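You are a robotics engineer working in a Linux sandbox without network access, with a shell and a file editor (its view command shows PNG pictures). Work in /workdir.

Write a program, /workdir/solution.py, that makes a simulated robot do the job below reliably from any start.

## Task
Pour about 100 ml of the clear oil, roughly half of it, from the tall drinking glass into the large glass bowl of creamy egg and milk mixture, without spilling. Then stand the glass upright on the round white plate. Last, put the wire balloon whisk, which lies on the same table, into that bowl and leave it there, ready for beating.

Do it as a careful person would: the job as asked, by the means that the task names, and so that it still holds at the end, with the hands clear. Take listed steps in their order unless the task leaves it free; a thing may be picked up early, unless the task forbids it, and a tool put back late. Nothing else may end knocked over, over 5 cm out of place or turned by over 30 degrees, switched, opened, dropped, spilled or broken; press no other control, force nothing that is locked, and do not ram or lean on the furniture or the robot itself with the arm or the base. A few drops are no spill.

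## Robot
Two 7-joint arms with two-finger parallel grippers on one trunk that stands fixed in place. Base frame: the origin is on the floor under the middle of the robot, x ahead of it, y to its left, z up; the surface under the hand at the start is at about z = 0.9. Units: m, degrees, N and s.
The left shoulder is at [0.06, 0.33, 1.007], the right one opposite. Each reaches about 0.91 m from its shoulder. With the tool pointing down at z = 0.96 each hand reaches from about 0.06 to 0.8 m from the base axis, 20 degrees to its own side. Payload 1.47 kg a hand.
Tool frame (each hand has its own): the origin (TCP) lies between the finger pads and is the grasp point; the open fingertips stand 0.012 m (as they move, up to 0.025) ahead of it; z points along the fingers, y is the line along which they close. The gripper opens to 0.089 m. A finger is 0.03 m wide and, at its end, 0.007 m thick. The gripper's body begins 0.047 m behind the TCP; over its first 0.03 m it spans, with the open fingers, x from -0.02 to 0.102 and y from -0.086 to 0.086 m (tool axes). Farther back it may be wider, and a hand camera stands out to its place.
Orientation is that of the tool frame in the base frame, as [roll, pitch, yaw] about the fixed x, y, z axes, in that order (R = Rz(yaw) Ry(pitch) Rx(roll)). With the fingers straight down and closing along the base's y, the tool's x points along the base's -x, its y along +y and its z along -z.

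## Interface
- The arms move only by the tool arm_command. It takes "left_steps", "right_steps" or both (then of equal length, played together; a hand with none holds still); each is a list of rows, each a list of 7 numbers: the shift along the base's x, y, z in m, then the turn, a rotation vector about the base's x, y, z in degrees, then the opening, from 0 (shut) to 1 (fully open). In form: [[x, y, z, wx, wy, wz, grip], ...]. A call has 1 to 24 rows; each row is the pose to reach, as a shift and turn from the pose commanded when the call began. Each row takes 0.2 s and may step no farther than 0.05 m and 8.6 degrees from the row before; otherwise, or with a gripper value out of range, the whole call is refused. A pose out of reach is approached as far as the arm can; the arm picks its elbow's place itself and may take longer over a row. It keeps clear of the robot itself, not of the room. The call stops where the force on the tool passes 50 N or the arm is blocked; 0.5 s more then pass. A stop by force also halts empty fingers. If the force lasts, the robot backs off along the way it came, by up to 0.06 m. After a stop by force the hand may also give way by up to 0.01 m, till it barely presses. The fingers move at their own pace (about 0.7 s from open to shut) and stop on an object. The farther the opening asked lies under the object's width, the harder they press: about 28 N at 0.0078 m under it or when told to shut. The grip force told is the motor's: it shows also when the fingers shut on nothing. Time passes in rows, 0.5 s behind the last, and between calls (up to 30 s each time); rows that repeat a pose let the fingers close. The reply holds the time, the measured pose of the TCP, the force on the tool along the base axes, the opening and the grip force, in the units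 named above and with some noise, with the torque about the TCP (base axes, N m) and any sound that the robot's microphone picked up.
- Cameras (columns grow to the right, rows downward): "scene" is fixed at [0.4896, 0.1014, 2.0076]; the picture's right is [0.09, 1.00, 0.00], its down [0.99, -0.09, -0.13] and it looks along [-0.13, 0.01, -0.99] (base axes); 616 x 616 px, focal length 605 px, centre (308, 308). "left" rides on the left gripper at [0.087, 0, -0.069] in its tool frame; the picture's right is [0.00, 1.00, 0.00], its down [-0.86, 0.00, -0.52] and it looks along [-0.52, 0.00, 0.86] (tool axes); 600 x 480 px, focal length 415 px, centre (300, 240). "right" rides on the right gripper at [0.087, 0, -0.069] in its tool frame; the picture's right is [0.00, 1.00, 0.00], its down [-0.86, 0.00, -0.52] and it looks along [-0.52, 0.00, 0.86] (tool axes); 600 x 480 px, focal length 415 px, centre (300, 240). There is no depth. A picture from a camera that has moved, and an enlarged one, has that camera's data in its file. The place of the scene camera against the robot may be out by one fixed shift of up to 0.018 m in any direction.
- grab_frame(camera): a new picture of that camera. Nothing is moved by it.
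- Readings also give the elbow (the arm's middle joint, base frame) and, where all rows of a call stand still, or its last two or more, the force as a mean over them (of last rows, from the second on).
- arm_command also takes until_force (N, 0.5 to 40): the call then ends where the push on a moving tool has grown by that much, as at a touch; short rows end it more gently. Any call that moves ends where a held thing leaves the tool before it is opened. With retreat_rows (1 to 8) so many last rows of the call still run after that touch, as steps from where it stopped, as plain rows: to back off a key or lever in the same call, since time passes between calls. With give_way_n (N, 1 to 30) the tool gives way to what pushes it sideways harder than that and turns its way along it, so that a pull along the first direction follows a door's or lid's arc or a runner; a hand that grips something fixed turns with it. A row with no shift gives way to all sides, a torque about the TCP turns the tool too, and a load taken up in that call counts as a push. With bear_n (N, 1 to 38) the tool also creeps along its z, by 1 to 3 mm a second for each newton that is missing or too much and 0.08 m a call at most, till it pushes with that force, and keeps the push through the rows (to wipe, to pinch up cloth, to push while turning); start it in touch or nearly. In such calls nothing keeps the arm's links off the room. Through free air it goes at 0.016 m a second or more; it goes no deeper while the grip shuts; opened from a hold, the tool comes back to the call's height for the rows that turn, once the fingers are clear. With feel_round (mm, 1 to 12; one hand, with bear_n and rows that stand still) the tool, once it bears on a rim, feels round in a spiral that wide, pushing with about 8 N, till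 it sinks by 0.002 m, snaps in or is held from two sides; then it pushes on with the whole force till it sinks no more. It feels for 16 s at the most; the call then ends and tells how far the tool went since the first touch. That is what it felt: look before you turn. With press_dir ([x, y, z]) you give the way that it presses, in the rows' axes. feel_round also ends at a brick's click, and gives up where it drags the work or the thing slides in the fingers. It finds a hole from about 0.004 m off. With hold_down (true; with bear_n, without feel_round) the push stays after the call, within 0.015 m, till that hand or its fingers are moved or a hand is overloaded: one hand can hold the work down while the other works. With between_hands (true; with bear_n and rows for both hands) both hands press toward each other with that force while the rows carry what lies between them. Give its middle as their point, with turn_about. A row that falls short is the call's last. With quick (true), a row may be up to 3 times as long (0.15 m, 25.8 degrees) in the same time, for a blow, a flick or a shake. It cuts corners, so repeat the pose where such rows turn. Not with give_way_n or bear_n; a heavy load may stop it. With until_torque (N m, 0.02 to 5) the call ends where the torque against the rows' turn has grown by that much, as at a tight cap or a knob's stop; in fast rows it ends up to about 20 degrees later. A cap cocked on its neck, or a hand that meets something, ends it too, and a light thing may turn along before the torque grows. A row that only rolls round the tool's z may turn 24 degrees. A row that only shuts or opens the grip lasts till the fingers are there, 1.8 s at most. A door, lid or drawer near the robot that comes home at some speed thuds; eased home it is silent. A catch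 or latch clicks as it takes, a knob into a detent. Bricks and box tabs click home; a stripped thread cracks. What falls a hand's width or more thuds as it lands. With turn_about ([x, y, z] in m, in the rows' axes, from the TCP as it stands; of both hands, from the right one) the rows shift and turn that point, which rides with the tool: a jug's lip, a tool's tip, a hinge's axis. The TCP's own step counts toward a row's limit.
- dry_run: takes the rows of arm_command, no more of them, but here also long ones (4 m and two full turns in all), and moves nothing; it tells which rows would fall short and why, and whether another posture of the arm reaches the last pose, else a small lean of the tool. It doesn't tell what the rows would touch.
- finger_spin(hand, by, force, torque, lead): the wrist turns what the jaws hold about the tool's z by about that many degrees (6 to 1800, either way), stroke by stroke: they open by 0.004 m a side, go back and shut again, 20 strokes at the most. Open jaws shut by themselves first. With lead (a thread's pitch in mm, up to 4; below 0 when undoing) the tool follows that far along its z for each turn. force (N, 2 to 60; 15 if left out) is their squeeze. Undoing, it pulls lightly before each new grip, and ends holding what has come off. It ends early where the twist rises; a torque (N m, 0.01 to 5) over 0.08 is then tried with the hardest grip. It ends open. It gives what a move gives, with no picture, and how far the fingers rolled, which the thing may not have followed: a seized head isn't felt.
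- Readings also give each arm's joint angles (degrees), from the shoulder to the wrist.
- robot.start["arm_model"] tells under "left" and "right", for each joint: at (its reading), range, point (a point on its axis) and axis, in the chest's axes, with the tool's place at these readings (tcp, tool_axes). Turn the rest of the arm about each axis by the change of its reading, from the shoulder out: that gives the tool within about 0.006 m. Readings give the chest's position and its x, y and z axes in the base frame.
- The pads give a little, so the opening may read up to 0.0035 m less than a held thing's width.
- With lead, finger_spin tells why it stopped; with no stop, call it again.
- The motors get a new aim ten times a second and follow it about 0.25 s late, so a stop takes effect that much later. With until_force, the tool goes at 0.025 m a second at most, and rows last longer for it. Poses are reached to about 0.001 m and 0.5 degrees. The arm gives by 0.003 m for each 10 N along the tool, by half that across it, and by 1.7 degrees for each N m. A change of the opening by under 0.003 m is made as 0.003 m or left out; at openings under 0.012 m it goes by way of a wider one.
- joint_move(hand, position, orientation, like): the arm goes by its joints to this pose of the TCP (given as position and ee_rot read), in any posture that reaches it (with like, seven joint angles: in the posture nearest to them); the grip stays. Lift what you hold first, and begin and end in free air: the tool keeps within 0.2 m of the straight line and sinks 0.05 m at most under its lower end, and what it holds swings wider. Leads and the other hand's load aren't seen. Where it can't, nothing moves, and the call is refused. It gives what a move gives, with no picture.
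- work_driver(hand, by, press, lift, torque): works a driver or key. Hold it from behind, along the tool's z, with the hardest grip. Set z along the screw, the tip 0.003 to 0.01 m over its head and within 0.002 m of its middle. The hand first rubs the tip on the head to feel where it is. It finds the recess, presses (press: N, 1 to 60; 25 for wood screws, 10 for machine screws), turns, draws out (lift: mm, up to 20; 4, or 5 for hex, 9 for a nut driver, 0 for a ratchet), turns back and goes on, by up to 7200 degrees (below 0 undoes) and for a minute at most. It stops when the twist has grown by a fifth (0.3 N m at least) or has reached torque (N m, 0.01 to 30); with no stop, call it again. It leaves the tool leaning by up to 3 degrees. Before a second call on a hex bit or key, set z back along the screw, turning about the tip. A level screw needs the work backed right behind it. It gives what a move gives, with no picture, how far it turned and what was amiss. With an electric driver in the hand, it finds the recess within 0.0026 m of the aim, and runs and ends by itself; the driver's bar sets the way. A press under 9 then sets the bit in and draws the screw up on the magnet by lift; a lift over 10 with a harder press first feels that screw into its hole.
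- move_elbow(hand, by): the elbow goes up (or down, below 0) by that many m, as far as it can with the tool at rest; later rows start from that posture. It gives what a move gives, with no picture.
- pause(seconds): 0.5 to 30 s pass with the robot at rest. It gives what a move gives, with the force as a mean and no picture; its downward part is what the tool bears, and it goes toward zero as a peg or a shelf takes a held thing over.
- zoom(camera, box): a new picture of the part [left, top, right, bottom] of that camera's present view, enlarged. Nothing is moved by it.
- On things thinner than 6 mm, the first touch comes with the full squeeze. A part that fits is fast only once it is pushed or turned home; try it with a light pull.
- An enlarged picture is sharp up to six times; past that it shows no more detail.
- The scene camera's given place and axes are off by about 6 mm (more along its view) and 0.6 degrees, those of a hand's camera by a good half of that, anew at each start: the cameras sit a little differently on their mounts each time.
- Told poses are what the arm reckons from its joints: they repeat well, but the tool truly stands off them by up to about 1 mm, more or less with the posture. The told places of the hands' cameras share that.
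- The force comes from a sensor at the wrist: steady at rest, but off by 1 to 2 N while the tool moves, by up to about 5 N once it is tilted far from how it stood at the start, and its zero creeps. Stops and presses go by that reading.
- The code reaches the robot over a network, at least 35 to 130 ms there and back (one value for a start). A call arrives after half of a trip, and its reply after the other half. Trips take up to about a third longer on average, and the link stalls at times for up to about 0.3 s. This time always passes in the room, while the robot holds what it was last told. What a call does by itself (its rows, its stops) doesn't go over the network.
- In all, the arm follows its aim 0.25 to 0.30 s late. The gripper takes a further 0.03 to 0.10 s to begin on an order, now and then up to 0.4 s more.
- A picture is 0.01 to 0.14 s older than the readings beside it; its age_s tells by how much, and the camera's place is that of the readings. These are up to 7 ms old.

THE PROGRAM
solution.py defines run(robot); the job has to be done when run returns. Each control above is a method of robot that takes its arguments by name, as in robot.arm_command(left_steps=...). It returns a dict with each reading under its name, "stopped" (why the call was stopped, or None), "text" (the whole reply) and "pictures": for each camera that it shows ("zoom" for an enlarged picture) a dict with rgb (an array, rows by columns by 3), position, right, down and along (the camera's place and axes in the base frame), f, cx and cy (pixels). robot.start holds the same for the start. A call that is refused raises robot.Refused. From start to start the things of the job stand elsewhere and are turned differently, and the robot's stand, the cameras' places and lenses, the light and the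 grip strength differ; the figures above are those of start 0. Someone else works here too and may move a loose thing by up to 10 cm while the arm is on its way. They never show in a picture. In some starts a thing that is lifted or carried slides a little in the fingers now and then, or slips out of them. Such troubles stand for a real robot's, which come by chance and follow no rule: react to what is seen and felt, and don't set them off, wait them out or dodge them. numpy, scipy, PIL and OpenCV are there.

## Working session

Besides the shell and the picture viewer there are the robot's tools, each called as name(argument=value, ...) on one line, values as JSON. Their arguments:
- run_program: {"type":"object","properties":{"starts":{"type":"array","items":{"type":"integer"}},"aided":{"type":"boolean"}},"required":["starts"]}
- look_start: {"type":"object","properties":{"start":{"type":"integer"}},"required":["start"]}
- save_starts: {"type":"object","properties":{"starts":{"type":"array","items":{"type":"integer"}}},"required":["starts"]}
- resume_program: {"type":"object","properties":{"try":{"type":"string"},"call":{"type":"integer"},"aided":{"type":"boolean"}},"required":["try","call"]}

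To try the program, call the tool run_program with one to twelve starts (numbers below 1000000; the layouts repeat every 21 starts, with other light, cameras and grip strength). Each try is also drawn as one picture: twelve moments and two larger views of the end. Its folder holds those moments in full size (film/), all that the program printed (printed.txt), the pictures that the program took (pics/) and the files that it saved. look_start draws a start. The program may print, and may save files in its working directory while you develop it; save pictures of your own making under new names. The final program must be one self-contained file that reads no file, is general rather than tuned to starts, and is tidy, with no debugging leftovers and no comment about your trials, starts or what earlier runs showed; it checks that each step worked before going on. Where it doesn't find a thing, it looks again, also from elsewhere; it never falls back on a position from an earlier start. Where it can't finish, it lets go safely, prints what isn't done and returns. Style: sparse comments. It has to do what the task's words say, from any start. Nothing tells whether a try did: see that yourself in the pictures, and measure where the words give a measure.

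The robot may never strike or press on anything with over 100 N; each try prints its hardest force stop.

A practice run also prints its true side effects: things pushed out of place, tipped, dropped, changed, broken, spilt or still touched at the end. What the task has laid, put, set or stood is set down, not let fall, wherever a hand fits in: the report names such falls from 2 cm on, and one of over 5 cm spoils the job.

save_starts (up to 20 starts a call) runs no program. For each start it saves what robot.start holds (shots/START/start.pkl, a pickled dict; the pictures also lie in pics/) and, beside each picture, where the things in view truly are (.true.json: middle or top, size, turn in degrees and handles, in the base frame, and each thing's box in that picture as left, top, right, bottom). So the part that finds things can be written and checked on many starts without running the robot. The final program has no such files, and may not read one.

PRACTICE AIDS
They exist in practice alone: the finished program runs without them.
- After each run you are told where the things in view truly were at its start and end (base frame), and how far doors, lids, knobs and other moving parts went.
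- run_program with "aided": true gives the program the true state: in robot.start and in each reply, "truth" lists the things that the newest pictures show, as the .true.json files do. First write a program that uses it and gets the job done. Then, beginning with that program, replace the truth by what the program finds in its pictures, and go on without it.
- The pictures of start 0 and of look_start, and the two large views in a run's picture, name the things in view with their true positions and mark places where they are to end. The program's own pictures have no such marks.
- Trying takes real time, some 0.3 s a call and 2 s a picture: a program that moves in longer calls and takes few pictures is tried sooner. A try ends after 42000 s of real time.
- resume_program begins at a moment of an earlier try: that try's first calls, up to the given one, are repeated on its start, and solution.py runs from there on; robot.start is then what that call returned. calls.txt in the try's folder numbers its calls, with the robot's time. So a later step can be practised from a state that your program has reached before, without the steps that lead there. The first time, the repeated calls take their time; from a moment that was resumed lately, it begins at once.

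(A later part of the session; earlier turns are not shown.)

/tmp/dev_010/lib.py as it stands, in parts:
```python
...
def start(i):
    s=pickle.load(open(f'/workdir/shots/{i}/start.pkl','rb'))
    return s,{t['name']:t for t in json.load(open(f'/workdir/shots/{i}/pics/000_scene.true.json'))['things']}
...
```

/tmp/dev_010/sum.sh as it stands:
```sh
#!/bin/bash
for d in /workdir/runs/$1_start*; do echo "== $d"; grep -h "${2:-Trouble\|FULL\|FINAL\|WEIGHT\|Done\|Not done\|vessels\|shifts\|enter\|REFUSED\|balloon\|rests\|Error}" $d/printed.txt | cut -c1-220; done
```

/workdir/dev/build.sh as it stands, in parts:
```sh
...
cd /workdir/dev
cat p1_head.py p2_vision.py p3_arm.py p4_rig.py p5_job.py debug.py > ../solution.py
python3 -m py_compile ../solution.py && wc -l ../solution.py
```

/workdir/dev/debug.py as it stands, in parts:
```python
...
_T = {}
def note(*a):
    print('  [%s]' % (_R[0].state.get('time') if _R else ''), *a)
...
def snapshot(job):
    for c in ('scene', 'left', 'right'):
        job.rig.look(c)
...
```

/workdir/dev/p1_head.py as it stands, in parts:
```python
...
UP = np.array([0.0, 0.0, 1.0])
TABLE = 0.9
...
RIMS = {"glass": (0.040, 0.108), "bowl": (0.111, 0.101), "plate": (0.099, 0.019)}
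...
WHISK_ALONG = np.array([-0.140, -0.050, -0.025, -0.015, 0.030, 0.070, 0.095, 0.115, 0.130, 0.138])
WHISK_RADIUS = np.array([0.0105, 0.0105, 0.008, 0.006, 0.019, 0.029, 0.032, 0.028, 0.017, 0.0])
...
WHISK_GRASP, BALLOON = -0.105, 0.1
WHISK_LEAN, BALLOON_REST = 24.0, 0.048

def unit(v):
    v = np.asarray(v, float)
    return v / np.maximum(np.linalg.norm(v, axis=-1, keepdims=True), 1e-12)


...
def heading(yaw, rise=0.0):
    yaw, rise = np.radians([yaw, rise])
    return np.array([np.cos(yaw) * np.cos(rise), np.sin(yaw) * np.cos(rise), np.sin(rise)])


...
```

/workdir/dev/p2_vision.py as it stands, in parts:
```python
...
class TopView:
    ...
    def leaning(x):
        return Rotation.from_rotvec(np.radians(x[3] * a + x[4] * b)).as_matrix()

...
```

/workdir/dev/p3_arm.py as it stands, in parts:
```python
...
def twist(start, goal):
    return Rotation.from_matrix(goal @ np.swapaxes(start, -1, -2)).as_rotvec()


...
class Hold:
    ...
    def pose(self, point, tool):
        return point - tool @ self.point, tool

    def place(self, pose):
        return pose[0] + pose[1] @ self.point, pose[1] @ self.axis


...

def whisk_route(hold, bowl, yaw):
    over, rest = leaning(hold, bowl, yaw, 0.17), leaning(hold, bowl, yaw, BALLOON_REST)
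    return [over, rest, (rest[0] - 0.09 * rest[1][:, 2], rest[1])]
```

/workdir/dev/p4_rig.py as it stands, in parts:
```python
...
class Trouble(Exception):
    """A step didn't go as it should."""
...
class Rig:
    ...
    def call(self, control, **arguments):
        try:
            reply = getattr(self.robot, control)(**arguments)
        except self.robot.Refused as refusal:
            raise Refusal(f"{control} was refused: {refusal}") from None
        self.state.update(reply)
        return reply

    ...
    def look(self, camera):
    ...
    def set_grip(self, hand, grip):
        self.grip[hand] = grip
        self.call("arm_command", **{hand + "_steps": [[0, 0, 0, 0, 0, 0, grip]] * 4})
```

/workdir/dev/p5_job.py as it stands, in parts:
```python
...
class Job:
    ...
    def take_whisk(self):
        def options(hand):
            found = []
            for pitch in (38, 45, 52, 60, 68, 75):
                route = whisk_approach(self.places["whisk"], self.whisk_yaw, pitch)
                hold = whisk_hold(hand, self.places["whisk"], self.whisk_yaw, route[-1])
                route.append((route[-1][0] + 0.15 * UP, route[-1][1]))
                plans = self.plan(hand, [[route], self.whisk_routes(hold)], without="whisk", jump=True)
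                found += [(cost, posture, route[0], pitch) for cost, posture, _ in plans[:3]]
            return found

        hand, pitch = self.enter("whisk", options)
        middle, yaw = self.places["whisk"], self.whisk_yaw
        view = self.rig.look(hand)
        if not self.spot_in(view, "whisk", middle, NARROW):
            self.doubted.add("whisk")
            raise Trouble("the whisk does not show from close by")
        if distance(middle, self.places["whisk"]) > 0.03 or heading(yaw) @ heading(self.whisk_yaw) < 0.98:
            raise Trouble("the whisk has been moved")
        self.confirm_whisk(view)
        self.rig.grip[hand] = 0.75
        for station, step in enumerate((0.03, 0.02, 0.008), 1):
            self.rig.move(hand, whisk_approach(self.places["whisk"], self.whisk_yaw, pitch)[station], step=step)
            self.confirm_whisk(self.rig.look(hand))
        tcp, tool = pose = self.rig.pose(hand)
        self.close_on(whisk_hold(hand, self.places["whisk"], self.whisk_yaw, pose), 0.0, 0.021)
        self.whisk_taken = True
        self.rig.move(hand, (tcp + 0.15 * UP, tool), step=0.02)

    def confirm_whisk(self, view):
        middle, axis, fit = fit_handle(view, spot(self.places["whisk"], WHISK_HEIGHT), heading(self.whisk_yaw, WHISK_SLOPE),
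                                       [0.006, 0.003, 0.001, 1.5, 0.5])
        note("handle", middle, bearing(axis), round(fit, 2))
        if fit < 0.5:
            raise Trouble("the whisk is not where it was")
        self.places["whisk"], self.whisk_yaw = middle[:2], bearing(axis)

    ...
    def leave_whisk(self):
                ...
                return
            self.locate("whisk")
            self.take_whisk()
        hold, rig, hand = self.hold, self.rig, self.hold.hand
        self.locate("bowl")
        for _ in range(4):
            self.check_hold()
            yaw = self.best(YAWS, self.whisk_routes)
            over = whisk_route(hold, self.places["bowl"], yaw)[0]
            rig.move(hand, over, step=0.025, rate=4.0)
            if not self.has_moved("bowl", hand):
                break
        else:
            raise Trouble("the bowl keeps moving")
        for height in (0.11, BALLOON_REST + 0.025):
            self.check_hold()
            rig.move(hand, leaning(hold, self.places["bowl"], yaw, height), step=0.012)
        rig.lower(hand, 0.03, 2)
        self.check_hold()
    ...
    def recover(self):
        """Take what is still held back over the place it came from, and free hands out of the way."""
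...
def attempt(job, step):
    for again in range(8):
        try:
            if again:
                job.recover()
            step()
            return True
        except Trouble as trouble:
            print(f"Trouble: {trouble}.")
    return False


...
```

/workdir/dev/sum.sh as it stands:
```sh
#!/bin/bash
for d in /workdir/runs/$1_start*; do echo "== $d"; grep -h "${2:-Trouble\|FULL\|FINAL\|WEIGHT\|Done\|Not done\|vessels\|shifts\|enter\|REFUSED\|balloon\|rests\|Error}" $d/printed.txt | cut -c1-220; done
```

```bash
cd /workdir; dev/sum.sh 013 "Trouble\|FULL\|FINAL\|WEIGHT\|Not done\|REFUSED\|Error" | cut -c1-170
```

```text
== /workdir/runs/013_start21
  [70.6] WEIGHT before -4.275 0.074
  [116.5] WEIGHT after -3.347 0.037
  [125.5] FULL 210.40839218819613 POURED 101.44262386077834
  [141.8] stood [ 0.429  -0.2074  1.0134] [-0.0006 -0.0064  1.    ] 0.7416666666666667 FINAL 101.44262386077834
Trouble: stopped in row 5 (left hand): the held thing left the tool; the commanded pose is now the measured one.
== /workdir/runs/013_start22
  [71.9] WEIGHT before -3.713 0.041
  [118.2] WEIGHT after -2.862 0.024
  [127.8] FULL 212.44770187169513 POURED 99.88571656555519
  [144.5] stood [ 0.5312 -0.3074  1.014 ] [-0.0047  0.0013  1.    ] 0.7916666666666666 FINAL 103.48193354427734
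== /workdir/runs/013_start23
  [72.5] WEIGHT before -3.675 0.069
  [118.2] WEIGHT after -2.807 0.057
  [127.5] FULL 212.44770187169513 POURED 101.68604994993183
  [143.9] stood [ 0.4805 -0.2107  1.0138] [ 0.0033 -0.0089  1.    ] 0.825 FINAL 101.68604994993183
== /workdir/runs/013_start24
  [72.3] WEIGHT before -3.187 0.057
  [117.9] WEIGHT after -2.278 0.047
  [127.3] FULL 212.44770187169513 POURED 105.27337285455502
  [143.3] stood [ 0.4801 -0.1598  1.0135] [-0.0033  0.0054  1.    ] 0.725 FINAL 105.27337285455502
== /workdir/runs/013_start25
  [74.8] WEIGHT before -1.015 0.034
  [121.0] WEIGHT after -0.06 0.022
  [130.3] FULL 212.44770187169513 POURED 99.88571656555519
  [147.0] stood [ 0.5833 -0.2104  1.0135] [-0.0142  0.0107  0.9998] 0.725 FINAL 103.48193354427734
== /workdir/runs/013_start26
  [74.5] WEIGHT before -3.912 0.037
  [119.9] WEIGHT after -3.067 0.033
  [129.4] FULL 212.44770187169513 POURED 101.68604994993183
  [145.1] stood [ 0.4808 -0.2072  1.0145] [-0.0038  0.005   1.    ] 0.75 FINAL 103.48193354427734
== /workdir/runs/013_start27
  [70.1] WEIGHT before -4.805 0.017
  [115.7] WEIGHT after -4.123 0.021
  [125.0] FULL 212.44770187169513 POURED 99.88571656555519
  [140.7] stood [ 0.3837 -0.1631  1.0128] [-0.0062  0.0015  1.    ] 0.7083333333333334 FINAL 101.68604994993183
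== /workdir/runs/013_start28
  [77.1] WEIGHT before -3.168 0.029
Trouble: the glass has slid in the fingers.
  [105.5] stood [ 0.702  -0.1688  1.007 ] [0.     0.0031 1.    ] 0.8416666666666667 FINAL 8.128844157095898
  [150.5] WEIGHT before -3.192 0.022
  [199.6] WEIGHT after -2.353 0.043
  [209.4] FULL 212.44770187169513 POURED 103.48193354427734
  [226.8] stood [ 0.5771 -0.3126  1.0137] [-0.0075  0.024   0.9997] 0.725 FINAL 107.0603733867283
Trouble: stopped in row 5 (left hand): the held thing left the tool; the commanded pose is now the measured one.
Trouble: stopped in row 4 (left hand): the held thing left the tool; the commanded pose is now the measured one.
Trouble: stopped in row 8 (left hand): the held thing left the tool; the commanded pose is now the measured one.
Trouble: stopped in row 7 (left hand): the held thing left the tool; the commanded pose is now the measured one.
Trouble: stopped in row 6 (left hand): the held thing left the tool; the commanded pose is now the measured one.
== /workdir/runs/013_start29
  [74.4] WEIGHT before -3.098 0.025
  [120.1] WEIGHT after -2.118 0.041
  [129.3] FULL 210.40839218819613 POURED 101.44262386077834
  [145.5] stood [ 0.4333 -0.1616  1.0138] [-0.0155  0.0152  0.9998] 0.8 FINAL 106.80363096326148
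== /workdir/runs/013_start30
  [74.2] WEIGHT before -4.083 0.04
  [120.4] WEIGHT after -3.062 0.037
  [130.2] FULL 212.44770187169513 POURED 105.27337285455502
  [146.8] stood [ 0.4313 -0.2089  1.0133] [-0.0037 -0.0073  1.    ] 0.7583333333333333 FINAL 107.0603733867283
== /workdir/runs/013_start31
  [71.7] WEIGHT before -3.608 0.044
  [117.0] WEIGHT after -2.718 0.032
  [126.0] FULL 210.40839218819613 POURED 103.23406317105602
  [141.7] stood [ 0.3778 -0.2173  1.0137] [-0.027   0.0257  0.9993] 0.5833333333333334 FINAL 108.58177045711592
== /workdir/runs/013_start32
  [73.7] WEIGHT before -3.235 0.097
  [119.4] WEIGHT after -2.685 0.053
  [128.4] FULL 214.4917531612831 POURED 101.92976785514315
  [144.8] stood [ 0.5837 -0.2124  1.0144] [-0.0037  0.0033  1.    ] 0.7583333333333333 FINAL 101.92976785514315
```

```bash
cd /workdir; grep -v " at \| mount \| park " runs/013_start21/printed.txt | awk -F'[][]' '($2+0>150) || /^Trouble/' | cut -c1-170 | head -50; echo ======; grep "TRUE whisk\|TRUE bowl\|Trouble\|enter\|grip \|lying\|leaning\|spot whisk" runs/013_start28/printed.txt | cut -c1-170
```

```text
  [151.2] parked right [ 0.3005 -0.3294  1.2798] [65.8, -94.9, -10.9, 141.2, -48.9, 75.3, 26.8]
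  [151.2] spot plate 0.81 [ 0.429 -0.207] 0.0 0.14
  [151.2] spot glass 0.83 [ 0.4278 -0.2051] 0.0 0.14
  [151.2] spot bowl 0.88 [0.597  0.1485] 0.0 0.14
  [151.2] spot whisk 0.38 [0.4485 0.4261] 0.0 0.14
  [155.3] jump left [7.1, -47.4, -17.6, 133.4, -9.4, 62.0, -6.4] [  8. -48. -18. 133. -10.  62.  -6.]
  [155.3] enter whisk left 2.378943905201658 75
  [155.3] spot whisk 0.45 [0.451  0.4301] 0.0 0.14
  [155.3] handle [0.451  0.4317 0.9219] 0.5932929134806197 0.67
  [158.6] handle [0.4504 0.4307 0.9211] 0.09884035251782686 0.62
  [160.7] handle [0.4507 0.4304 0.9203] 0.1731868853705288 0.64
  [163.2] handle [0.4502 0.4293 0.9223] -0.17133135583458634 0.58
  [165.5] grip whisk 0.0208
  [167.7]       TRUE whisk [0.451 0.43  1.071] {'yaw': 0.0, 'tilt': 5}
  [167.7] spot bowl 0.88 [0.597  0.1485] -0.17133135583458634 0.14
  [167.7] held whisk [0.0996 0.0003 0.0335] [0.9871 0.0038 0.1603] 0.76 0.0208
  [167.7] best 0.9058880096920265 -30
  [169.8]       TRUE whisk [0.476 0.313 0.923] {'yaw': -20.0, 'tilt': 169}
Trouble: stopped in row 5 (left hand): the held thing left the tool; the commanded pose is now the measured one.
  [175.5] parked left [0.3001 0.3298 1.2801] [13.4, -83.2, -11.8, 144.7, 2.5, 54.6, -15.3]
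  [175.5] spot bowl 0.87 [0.597  0.1485] -0.17133135583458634 0.14
  [175.5] lying 0.2519814372062683 [0.4532 0.3204]
  [175.5] leaning [0.6048 0.2102 0.9976] [ 0.2325 -0.9077 -0.3493] 0.31305575218558407
  [175.5] spot whisk 0.25 [0.4555 0.3207] 344.0 0.14
  [193.0] jump left [13.1, -46.7, -12.2, 134.2, -2.2, 61.4, -13.2] [ 15. -47. -13. 134.  -3.  62. -12.]
  [193.0] enter whisk left 2.3854148598312173 75
  [193.0] spot whisk 0.32 [0.4785 0.3177] 341.0 0.14
  [193.0] handle [0.4781 0.3174 0.9219] -18.707860574694664 0.56
  [196.6] handle [0.4783 0.3167 0.9219] -18.7945253685822 0.61
  [198.7] handle [0.4772 0.3169 0.9214] -18.88021363503857 0.67
  [201.2] handle [0.4769 0.3162 0.9222] -19.18558442899548 0.63
  [203.4]       TRUE whisk [0.477 0.317 0.922] {'yaw': -19.0, 'tilt': 175}
  [203.4] grip whisk 0.0208
  [205.6]       TRUE whisk [0.477 0.318 1.067] {'yaw': -19.0, 'tilt': 177}
  [205.6] spot bowl 0.88 [0.597  0.1485] -19.18558442899548 0.14
  [205.6] held whisk [ 0.0985 -0.0001  0.0386] [ 0.9786 -0.0025  0.2059] 0.79 0.0208
  [205.6] best 0.8851559050840396 -30
  [208.5]       TRUE whisk [0.549 0.177 1.109] {'yaw': -29.0, 'tilt': 154}
  [208.5] again bowl scene 0.78 [0.597  0.1485]
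  [208.5] held whisk [ 0.098  -0.0002  0.0412] [0.9751 0.001  0.2219] 0.74 0.0208
  [210.6]       TRUE whisk [0.548 0.178 1.049] {'yaw': -29.0, 'tilt': 154}
  [210.6] held whisk [ 0.098  -0.      0.0415] [0.9739 0.0029 0.2268] 0.74 0.0208
  [212.5]       TRUE whisk [0.548 0.177 1.011] {'yaw': -29.0, 'tilt': 154}
  [215.4]       TRUE whisk [0.548 0.177 0.99 ] {'yaw': -29.0, 'tilt': 154}
  [215.4] lower stopped in row 12 (left hand): the force on the tool changed by as much as was asked; the commanded pose now lies on the row's line, as far along as the t
  [215.4] held whisk [ 0.0983 -0.0001  0.0386] [0.9786 0.0016 0.2058] 0.71 0.0208
  [215.4] balloon [ 0.0322 -0.0184  0.0526] -24.001306509320607
  [217.6]       TRUE whisk [0.567 0.166 0.993] {'yaw': -30.0, 'tilt': 161}
  [219.4] rests [0.5601 0.171  0.98  ] 0.65
  [223.7] parked left [0.2996 0.3295 1.2803] [11.7, -82.7, -11.4, 144.4, 4.5, 55.1, -17.2]
======
  [5.5]       TRUE bowl [0.75  0.05  0.952] {'yaw': -90.0, 'tilt': 0}
  [5.5]       TRUE whisk [0.601 0.33  0.922] {'yaw': 0.0, 'tilt': 5}
  [13.4] spot whisk 0.41 [0.5967 0.3266] 1.5 0.7
  [37.3] enter glass right 3.350786993278433 -15
  [47.5] grip glass 0.0752
Trouble: the glass has slid in the fingers.
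  [120.9] enter glass right 3.344585642279641 -15
  [132.2] grip glass 0.0749
  [233.2] spot whisk 0.42 [0.5992 0.3273] 1.5 0.14
  [238.7] enter whisk left 2.96422252609655 52
  [238.7] spot whisk 0.52 [0.6022 0.3298] 0.0 0.14
  [250.0] grip whisk 0.0208
  [252.4]       TRUE whisk [0.601 0.33  1.072] {'yaw': 0.0, 'tilt': 5}
  [254.6]       TRUE whisk [0.644 0.292 0.922] {'yaw': 3.0, 'tilt': 72}
Trouble: stopped in row 5 (left hand): the held thing left the tool; the commanded pose is now the measured one.
  [260.3] lying 0.44608578085899353 [0.6359 0.2859]
  [260.3] spot whisk 0.45 [0.639  0.2876] 3.5 0.14
  [272.5] enter whisk left 3.00067371930474 52
  [272.5] spot whisk 0.56 [0.6445 0.2916] 3.0 0.14
  [283.4] grip whisk 0.0208
Trouble: stopped in row 4 (left hand): the held thing left the tool; the commanded pose is now the measured one.
  [291.8] lying 0.4554210901260376 [0.6391 0.2859]
  [291.8] spot whisk 0.46 [0.6385 0.2866] 1.5 0.14
  [304.0] enter whisk left 3.037710082359063 52
  [304.0] spot whisk 0.54 [0.6459 0.2906] 1.5 0.14
  [315.4] grip whisk 0.0208
  [317.6]       TRUE whisk [0.649 0.304 0.923] {'yaw': 6.0, 'tilt': 100}
Trouble: stopped in row 8 (left hand): the held thing left the tool; the commanded pose is now the measured one.
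  [323.9] lying 0.43049493432044983 [0.6391 0.3025]
  [323.9] spot whisk 0.44 [0.6366 0.3014] 6.5 0.14
  [336.5] enter whisk left 2.965900454741057 45
  [336.5] spot whisk 0.52 [0.6511 0.3089] 6.5 0.14
  [347.7]       TRUE whisk [0.648 0.308 0.922] {'yaw': 7.0, 'tilt': 108}
  [347.7] grip whisk 0.0208
  [349.7]       TRUE whisk [0.646 0.234 0.923] {'yaw': -14.0, 'tilt': 90}
Trouble: stopped in row 7 (left hand): the held thing left the tool; the commanded pose is now the measured one.
  [351.8]       TRUE whisk [0.64  0.214 0.922] {'yaw': -19.0, 'tilt': 144}
  [356.8] lying 0.33779942989349365 [0.6372 0.2136]
  [356.8] spot whisk 0.34 [0.6393 0.2127] 347.0 0.14
  [368.6] enter whisk left 3.0568493222764292 38
  [368.6] spot whisk 0.41 [0.6408 0.2132] 342.5 0.14
  [380.2] grip whisk 0.0208
  [382.5]       TRUE whisk [0.639 0.22  1.038] {'yaw': -17.0, 'tilt': 154}
  [385.1]       TRUE bowl [0.752 0.046 0.952] {'yaw': -94.0, 'tilt': 0}
  [385.1]       TRUE whisk [0.704 0.229 0.922] {'yaw': 26.0, 'tilt': 36}
Trouble: stopped in row 6 (left hand): the held thing left the tool; the commanded pose is now the measured one.
  [391.2] lying 0.4772239625453949 [0.699  0.2226]
  [391.2] spot whisk 0.47 [0.6974 0.2238] 25.5 0.14
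  [403.7] enter whisk left 2.23754939358041 38
  [403.7] spot whisk 0.54 [0.7049 0.2313] 25.5 0.14
  [416.0] grip whisk 0.0208
  [418.3]       TRUE whisk [0.703 0.23  1.071] {'yaw': 26.0, 'tilt': 36}
  [422.6]       TRUE whisk [0.698 0.053 1.111] {'yaw': -16.0, 'tilt': 42}
  [425.8]       TRUE whisk [0.694 0.053 1.052] {'yaw': -16.0, 'tilt': 42}
  [427.8]       TRUE whisk [0.697 0.053 1.014] {'yaw': -15.0, 'tilt': 42}
  [431.0]       TRUE whisk [0.699 0.053 0.991] {'yaw': -15.0, 'tilt': 42}
  [433.4]       TRUE whisk [0.711 0.05  0.989] {'yaw': -16.0, 'tilt': 47}
```

```bash
cd /workdir; grep -v " mount " runs/013_start28/printed.txt | awk -F'[][]' '($2+0>368 && $2+0<392)' | cut -c1-190; awk '$0 ~ /grab_frame|arm_command/' runs/013_start28/calls.txt | sed -n '205,225p' | cut -c1-140; ls runs/013_start28/pics | grep png | tail -32 | tr '\n' ' '
```

```text
  [368.6] jump left [14.3, -8.6, -3.1, 106.8, 0.7, 50.9, -2.2] [ 16.  -9.  -5. 107.   0.  51.  -2.]
  [368.6] enter whisk left 3.0568493222764292 38
  [368.6] spot whisk 0.41 [0.6408 0.2132] 342.5 0.14
  [368.6] handle [0.6391 0.2074 0.922 ] -19.089010326653767 0.51
  [373.0] at left [0.5408 0.2406 1.0601] [26.9, -25.3, -15.1, 150.1, 15.1, 3.1, -23.5] miss [ 0.0009 -0.0011  0.0001] [ 0.1685 -0.2693  0.0258]
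  [373.0] handle [0.6418 0.2153 0.9217] -18.553429898925664 0.67
  [375.2] at left [0.5421 0.2489 0.9802] [54.4, -19.1, -42.6, 156.4, 16.2, -14.7, -29.4] miss [-0.0002  0.0002  0.0002] [-0.3752  0.2336 -0.0054]
  [375.2] handle [0.6408 0.2145 0.9217] -19.271571789132423 0.62
  [377.8] at left [0.5417 0.2491 0.9299] [85.1, -17.1, -76.9, 158.6, 5.2, -25.8, -24.0] miss [ 0.     -0.     -0.0001] [ 0.1816  0.1487 -0.1138]
  [377.8] handle [0.6401 0.2138 0.9222] -19.699016140727302 0.62
  [380.2] grip whisk 0.0208
  [382.5]       TRUE whisk [0.639 0.22  1.038] {'yaw': -17.0, 'tilt': 154}
  [382.5] at left [0.5425 0.2497 1.0796] [25.3, -27.0, -15.4, 148.2, 10.5, 6.9, -20.5] miss [ 0.0008  0.0006 -0.0003] [-0.4213 -0.278  -0.394 ]
  [382.5] spot bowl 0.86 [0.747  0.0435] -19.699016140727302 0.14
  [382.5] held whisk [ 0.0329 -0.0018  0.1003] [ 0.4668 -0.0174  0.8842] 0.64 0.0211
  [382.5] best 0.8851329491137401 -30
  [385.1]       TRUE bowl [0.752 0.046 0.952] {'yaw': -94.0, 'tilt': 0}
  [385.1]       TRUE whisk [0.704 0.229 0.922] {'yaw': 26.0, 'tilt': 36}
  [388.2] park left [(np.float64(0.63), array([0])), (np.float64(0.93), array([2])), (np.float64(1.29), array([1]))]
  [391.2] parked left [0.2997 0.3295 1.2795] [12.9, -83.5, -11.6, 145.1, 3.0, 54.3, -15.7]
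  [391.2] spot bowl 0.86 [0.75   0.0405] -19.699016140727302 0.14
  [391.2] lying 0.4772239625453949 [0.699  0.2226]
  [391.2] spot whisk 0.47 [0.6974 0.2238] 25.5 0.14
220 385.1 s arm_command
221 387.4 s arm_command
222 388.2 s arm_command
223 391.2 s arm_command
224 391.3 s grab_frame
225 391.6 s grab_frame
226 399.2 s grab_frame
228 403.9 s grab_frame
229 408.4 s arm_command
230 408.6 s grab_frame
231 410.7 s arm_command
232 410.8 s grab_frame
233 413.5 s arm_command
234 413.7 s grab_frame
235 416.0 s arm_command
236 418.3 s arm_command
237 418.4 s grab_frame
238 418.7 s grab_frame
239 422.6 s arm_command
240 422.8 s grab_frame
241 423.0 s grab_frame
214_scene.png 215_scene.png 217_left.png 219_left.png 221_left.png 223_left.png 230_scene.png 231_scene.png 232_scene.png 234_left.png 236_left.png 238_left.png 240_left.png 243_scene.png 244_left.png 249_scene.png 250_scene.png 251_scene.png 253_left.png 255_left.png 257_left.png 259_left.png 262_scene.png 263_left.png 265_scene.png 266_left.png 268_left.png 271_left.png 274_left.png 278_scene.png 279_left.png 280_right.png 
```

View /workdir/runs/013_start28/film.png

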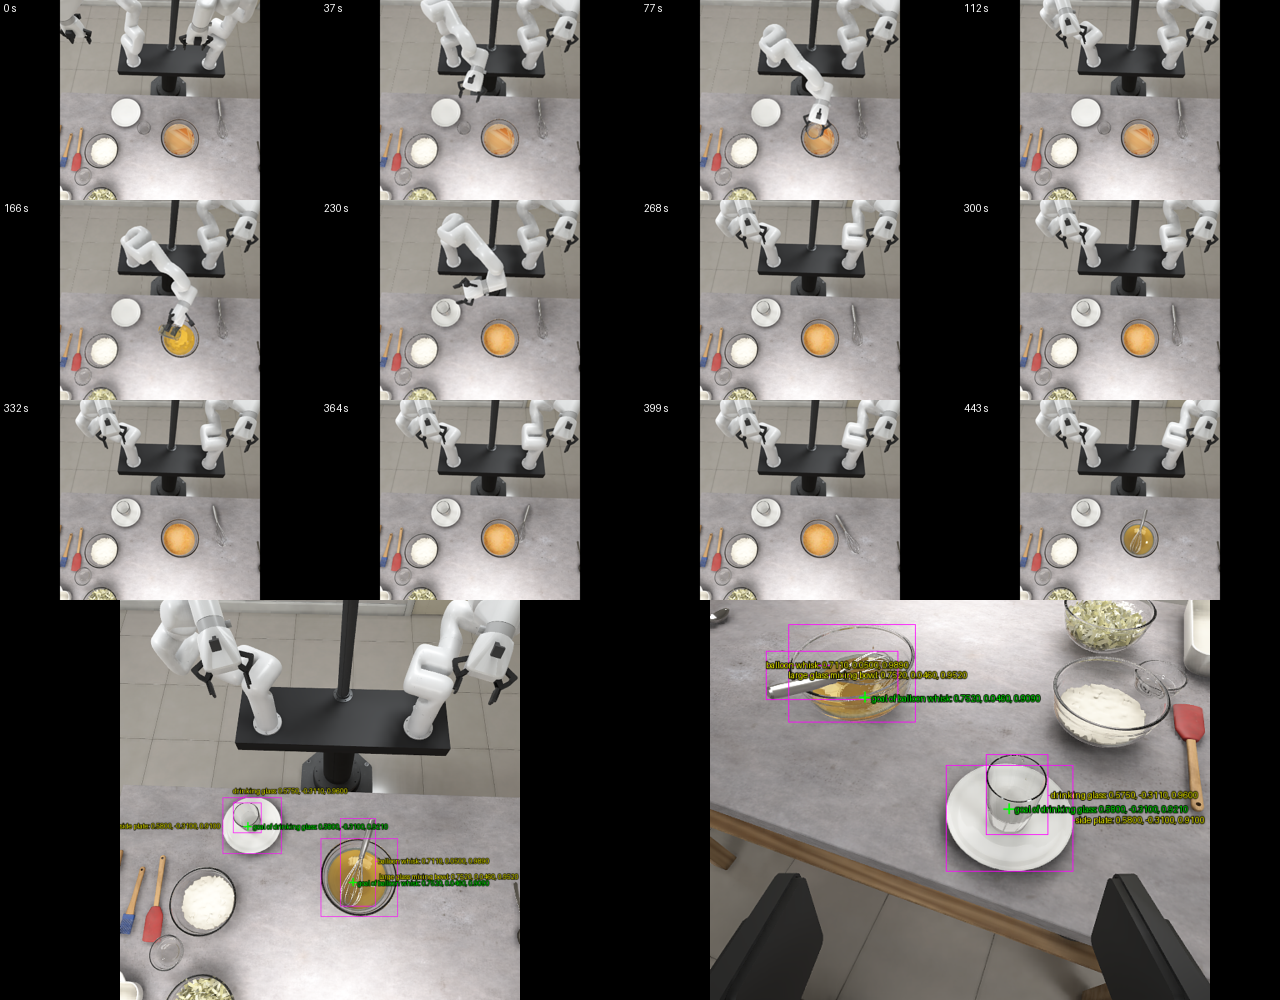

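```bash
cd /workdir/dev; python3 - <<'E'
p='p5_job.py'; s=open(p).read()
old='''        self.whisk_taken = True
        self.rig.move(hand, (tcp + 0.15 * UP, tool), step=0.02)
'''
new='''        self.whisk_taken = True
        clear = tcp + self.way_out() + 0.004 * UP
        self.rig.move(hand, (clear, tool), (clear + 0.146 * UP, tool), step=0.02)

    def way_out(self):
        """The shift that takes the lying whisk out from under the bowl's flare."""
        spokes = self.places["whisk"] + WHISK_ALONG[:, None] * heading(self.whisk_yaw)[:2] - self.places["bowl"]
        overlap = RIMS["bowl"][0] + WHISK_RADIUS + 0.015 - np.linalg.norm(spokes, axis=1)
        return max(overlap.max(), 0) * np.r_[unit(spokes[overlap.argmax()]), 0]
'''
assert old in s; s=s.replace(old,new)
old='''            over = whisk_route(hold, self.places["bowl"], yaw)[0]
            rig.move(hand, over, step=0.025, rate=4.0)
'''
new='''            over = whisk_route(hold, self.places["bowl"], yaw)[0]
            rig.move(hand, raised(hold, rig.pose(hand)), over, step=0.025, rate=4.0)
'''
assert old in s; s=s.replace(old,new)
s=s.replace("for again in range(8):","for again in range(12):")
open(p,'w').write(s)
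p='p3_arm.py'; s=open(p).read()
old='''def whisk_route(hold, bowl, yaw):
    over, rest = leaning(hold, bowl, yaw, 0.17), leaning(hold, bowl, yaw, BALLOON_REST)
'''
new='''def raised(hold, pose):
    """The pose lifted, if need be, till the held whisk's balloon clears the bowl's rim."""
    middle, axis = hold.place(pose)
    return pose[0] + max(TABLE + BALLOON_CLEAR - (middle + BALLOON * axis)[2], 0) * UP, pose[1]


def whisk_route(hold, bowl, yaw):
    over, rest = leaning(hold, bowl, yaw, BALLOON_CLEAR), leaning(hold, bowl, yaw, BALLOON_REST)
'''
assert old in s; s=s.replace(old,new); open(p,'w').write(s)
p='p1_head.py'; s=open(p).read()
s=s.replace("WHISK_LEAN, BALLOON_REST = 24.0, 0.048","WHISK_LEAN, BALLOON_REST, BALLOON_CLEAR = 24.0, 0.048, 0.17")
open(p,'w').write(s)
E
cat > inj_drop.py <<'E'


# practice only: whisk step alone, with one fall on the way to the bowl
def run(robot):
    job = Job(robot)
    rnd = np.random.default_rng(int(abs(robot.start['left_position'][0]) * 1e4) + int(abs(robot.start['right_position'][1]) * 1e4) * 7)
    share = rnd.uniform(*SHARE)
    move = Rig.move
    todo = [1]
    def dropping(self, hand, *poses, step=0.03, rate=5.0):
        if todo and step == 0.025 and rate == 4.0 and job.hold:
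            todo.clear()
            a, b = self.pose(hand), poses[-1]
            mid = a[0] + share * (b[0] - a[0]), Rotation.from_rotvec(share * twist(a[1], b[1])).as_matrix() @ a[1]
            move(self, hand, mid, step=step, rate=rate)
            self.set_grip(hand, 0.6); self.call('pause', seconds=2); self.set_grip(hand, 0.0)
            self.look('scene')
            note('DROP', round(share, 2), 'rel', _T.get('whisk') - _T.get('bowl') if 'whisk' in _T else '')
            raise Trouble('injected fall')
        return move(self, hand, *poses, step=step, rate=rate)
    Rig.move = dropping
    for again in range(TRIES):
        try:
            if again:
                job.recover()
            job.leave_whisk()
            print('Done.')
            break
        except Trouble as t:
            print('Trouble:', t)
    snapshot(job)
    print(' ' * 1500)
E
cat > build_inj.sh <<'E'
#!/bin/bash
cd /workdir/dev
( cat p1_head.py p2_vision.py p3_arm.py p4_rig.py p5_job.py debug.py $1; echo "$2" ) > ../solution.py
python3 -m py_compile ../solution.py && wc -l ../solution.py
E
chmod +x build_inj.sh; ./build_inj.sh inj_drop.py "SHARE=(0.3,0.8); TRIES=3"
```

```text
1315 ../solution.py
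```

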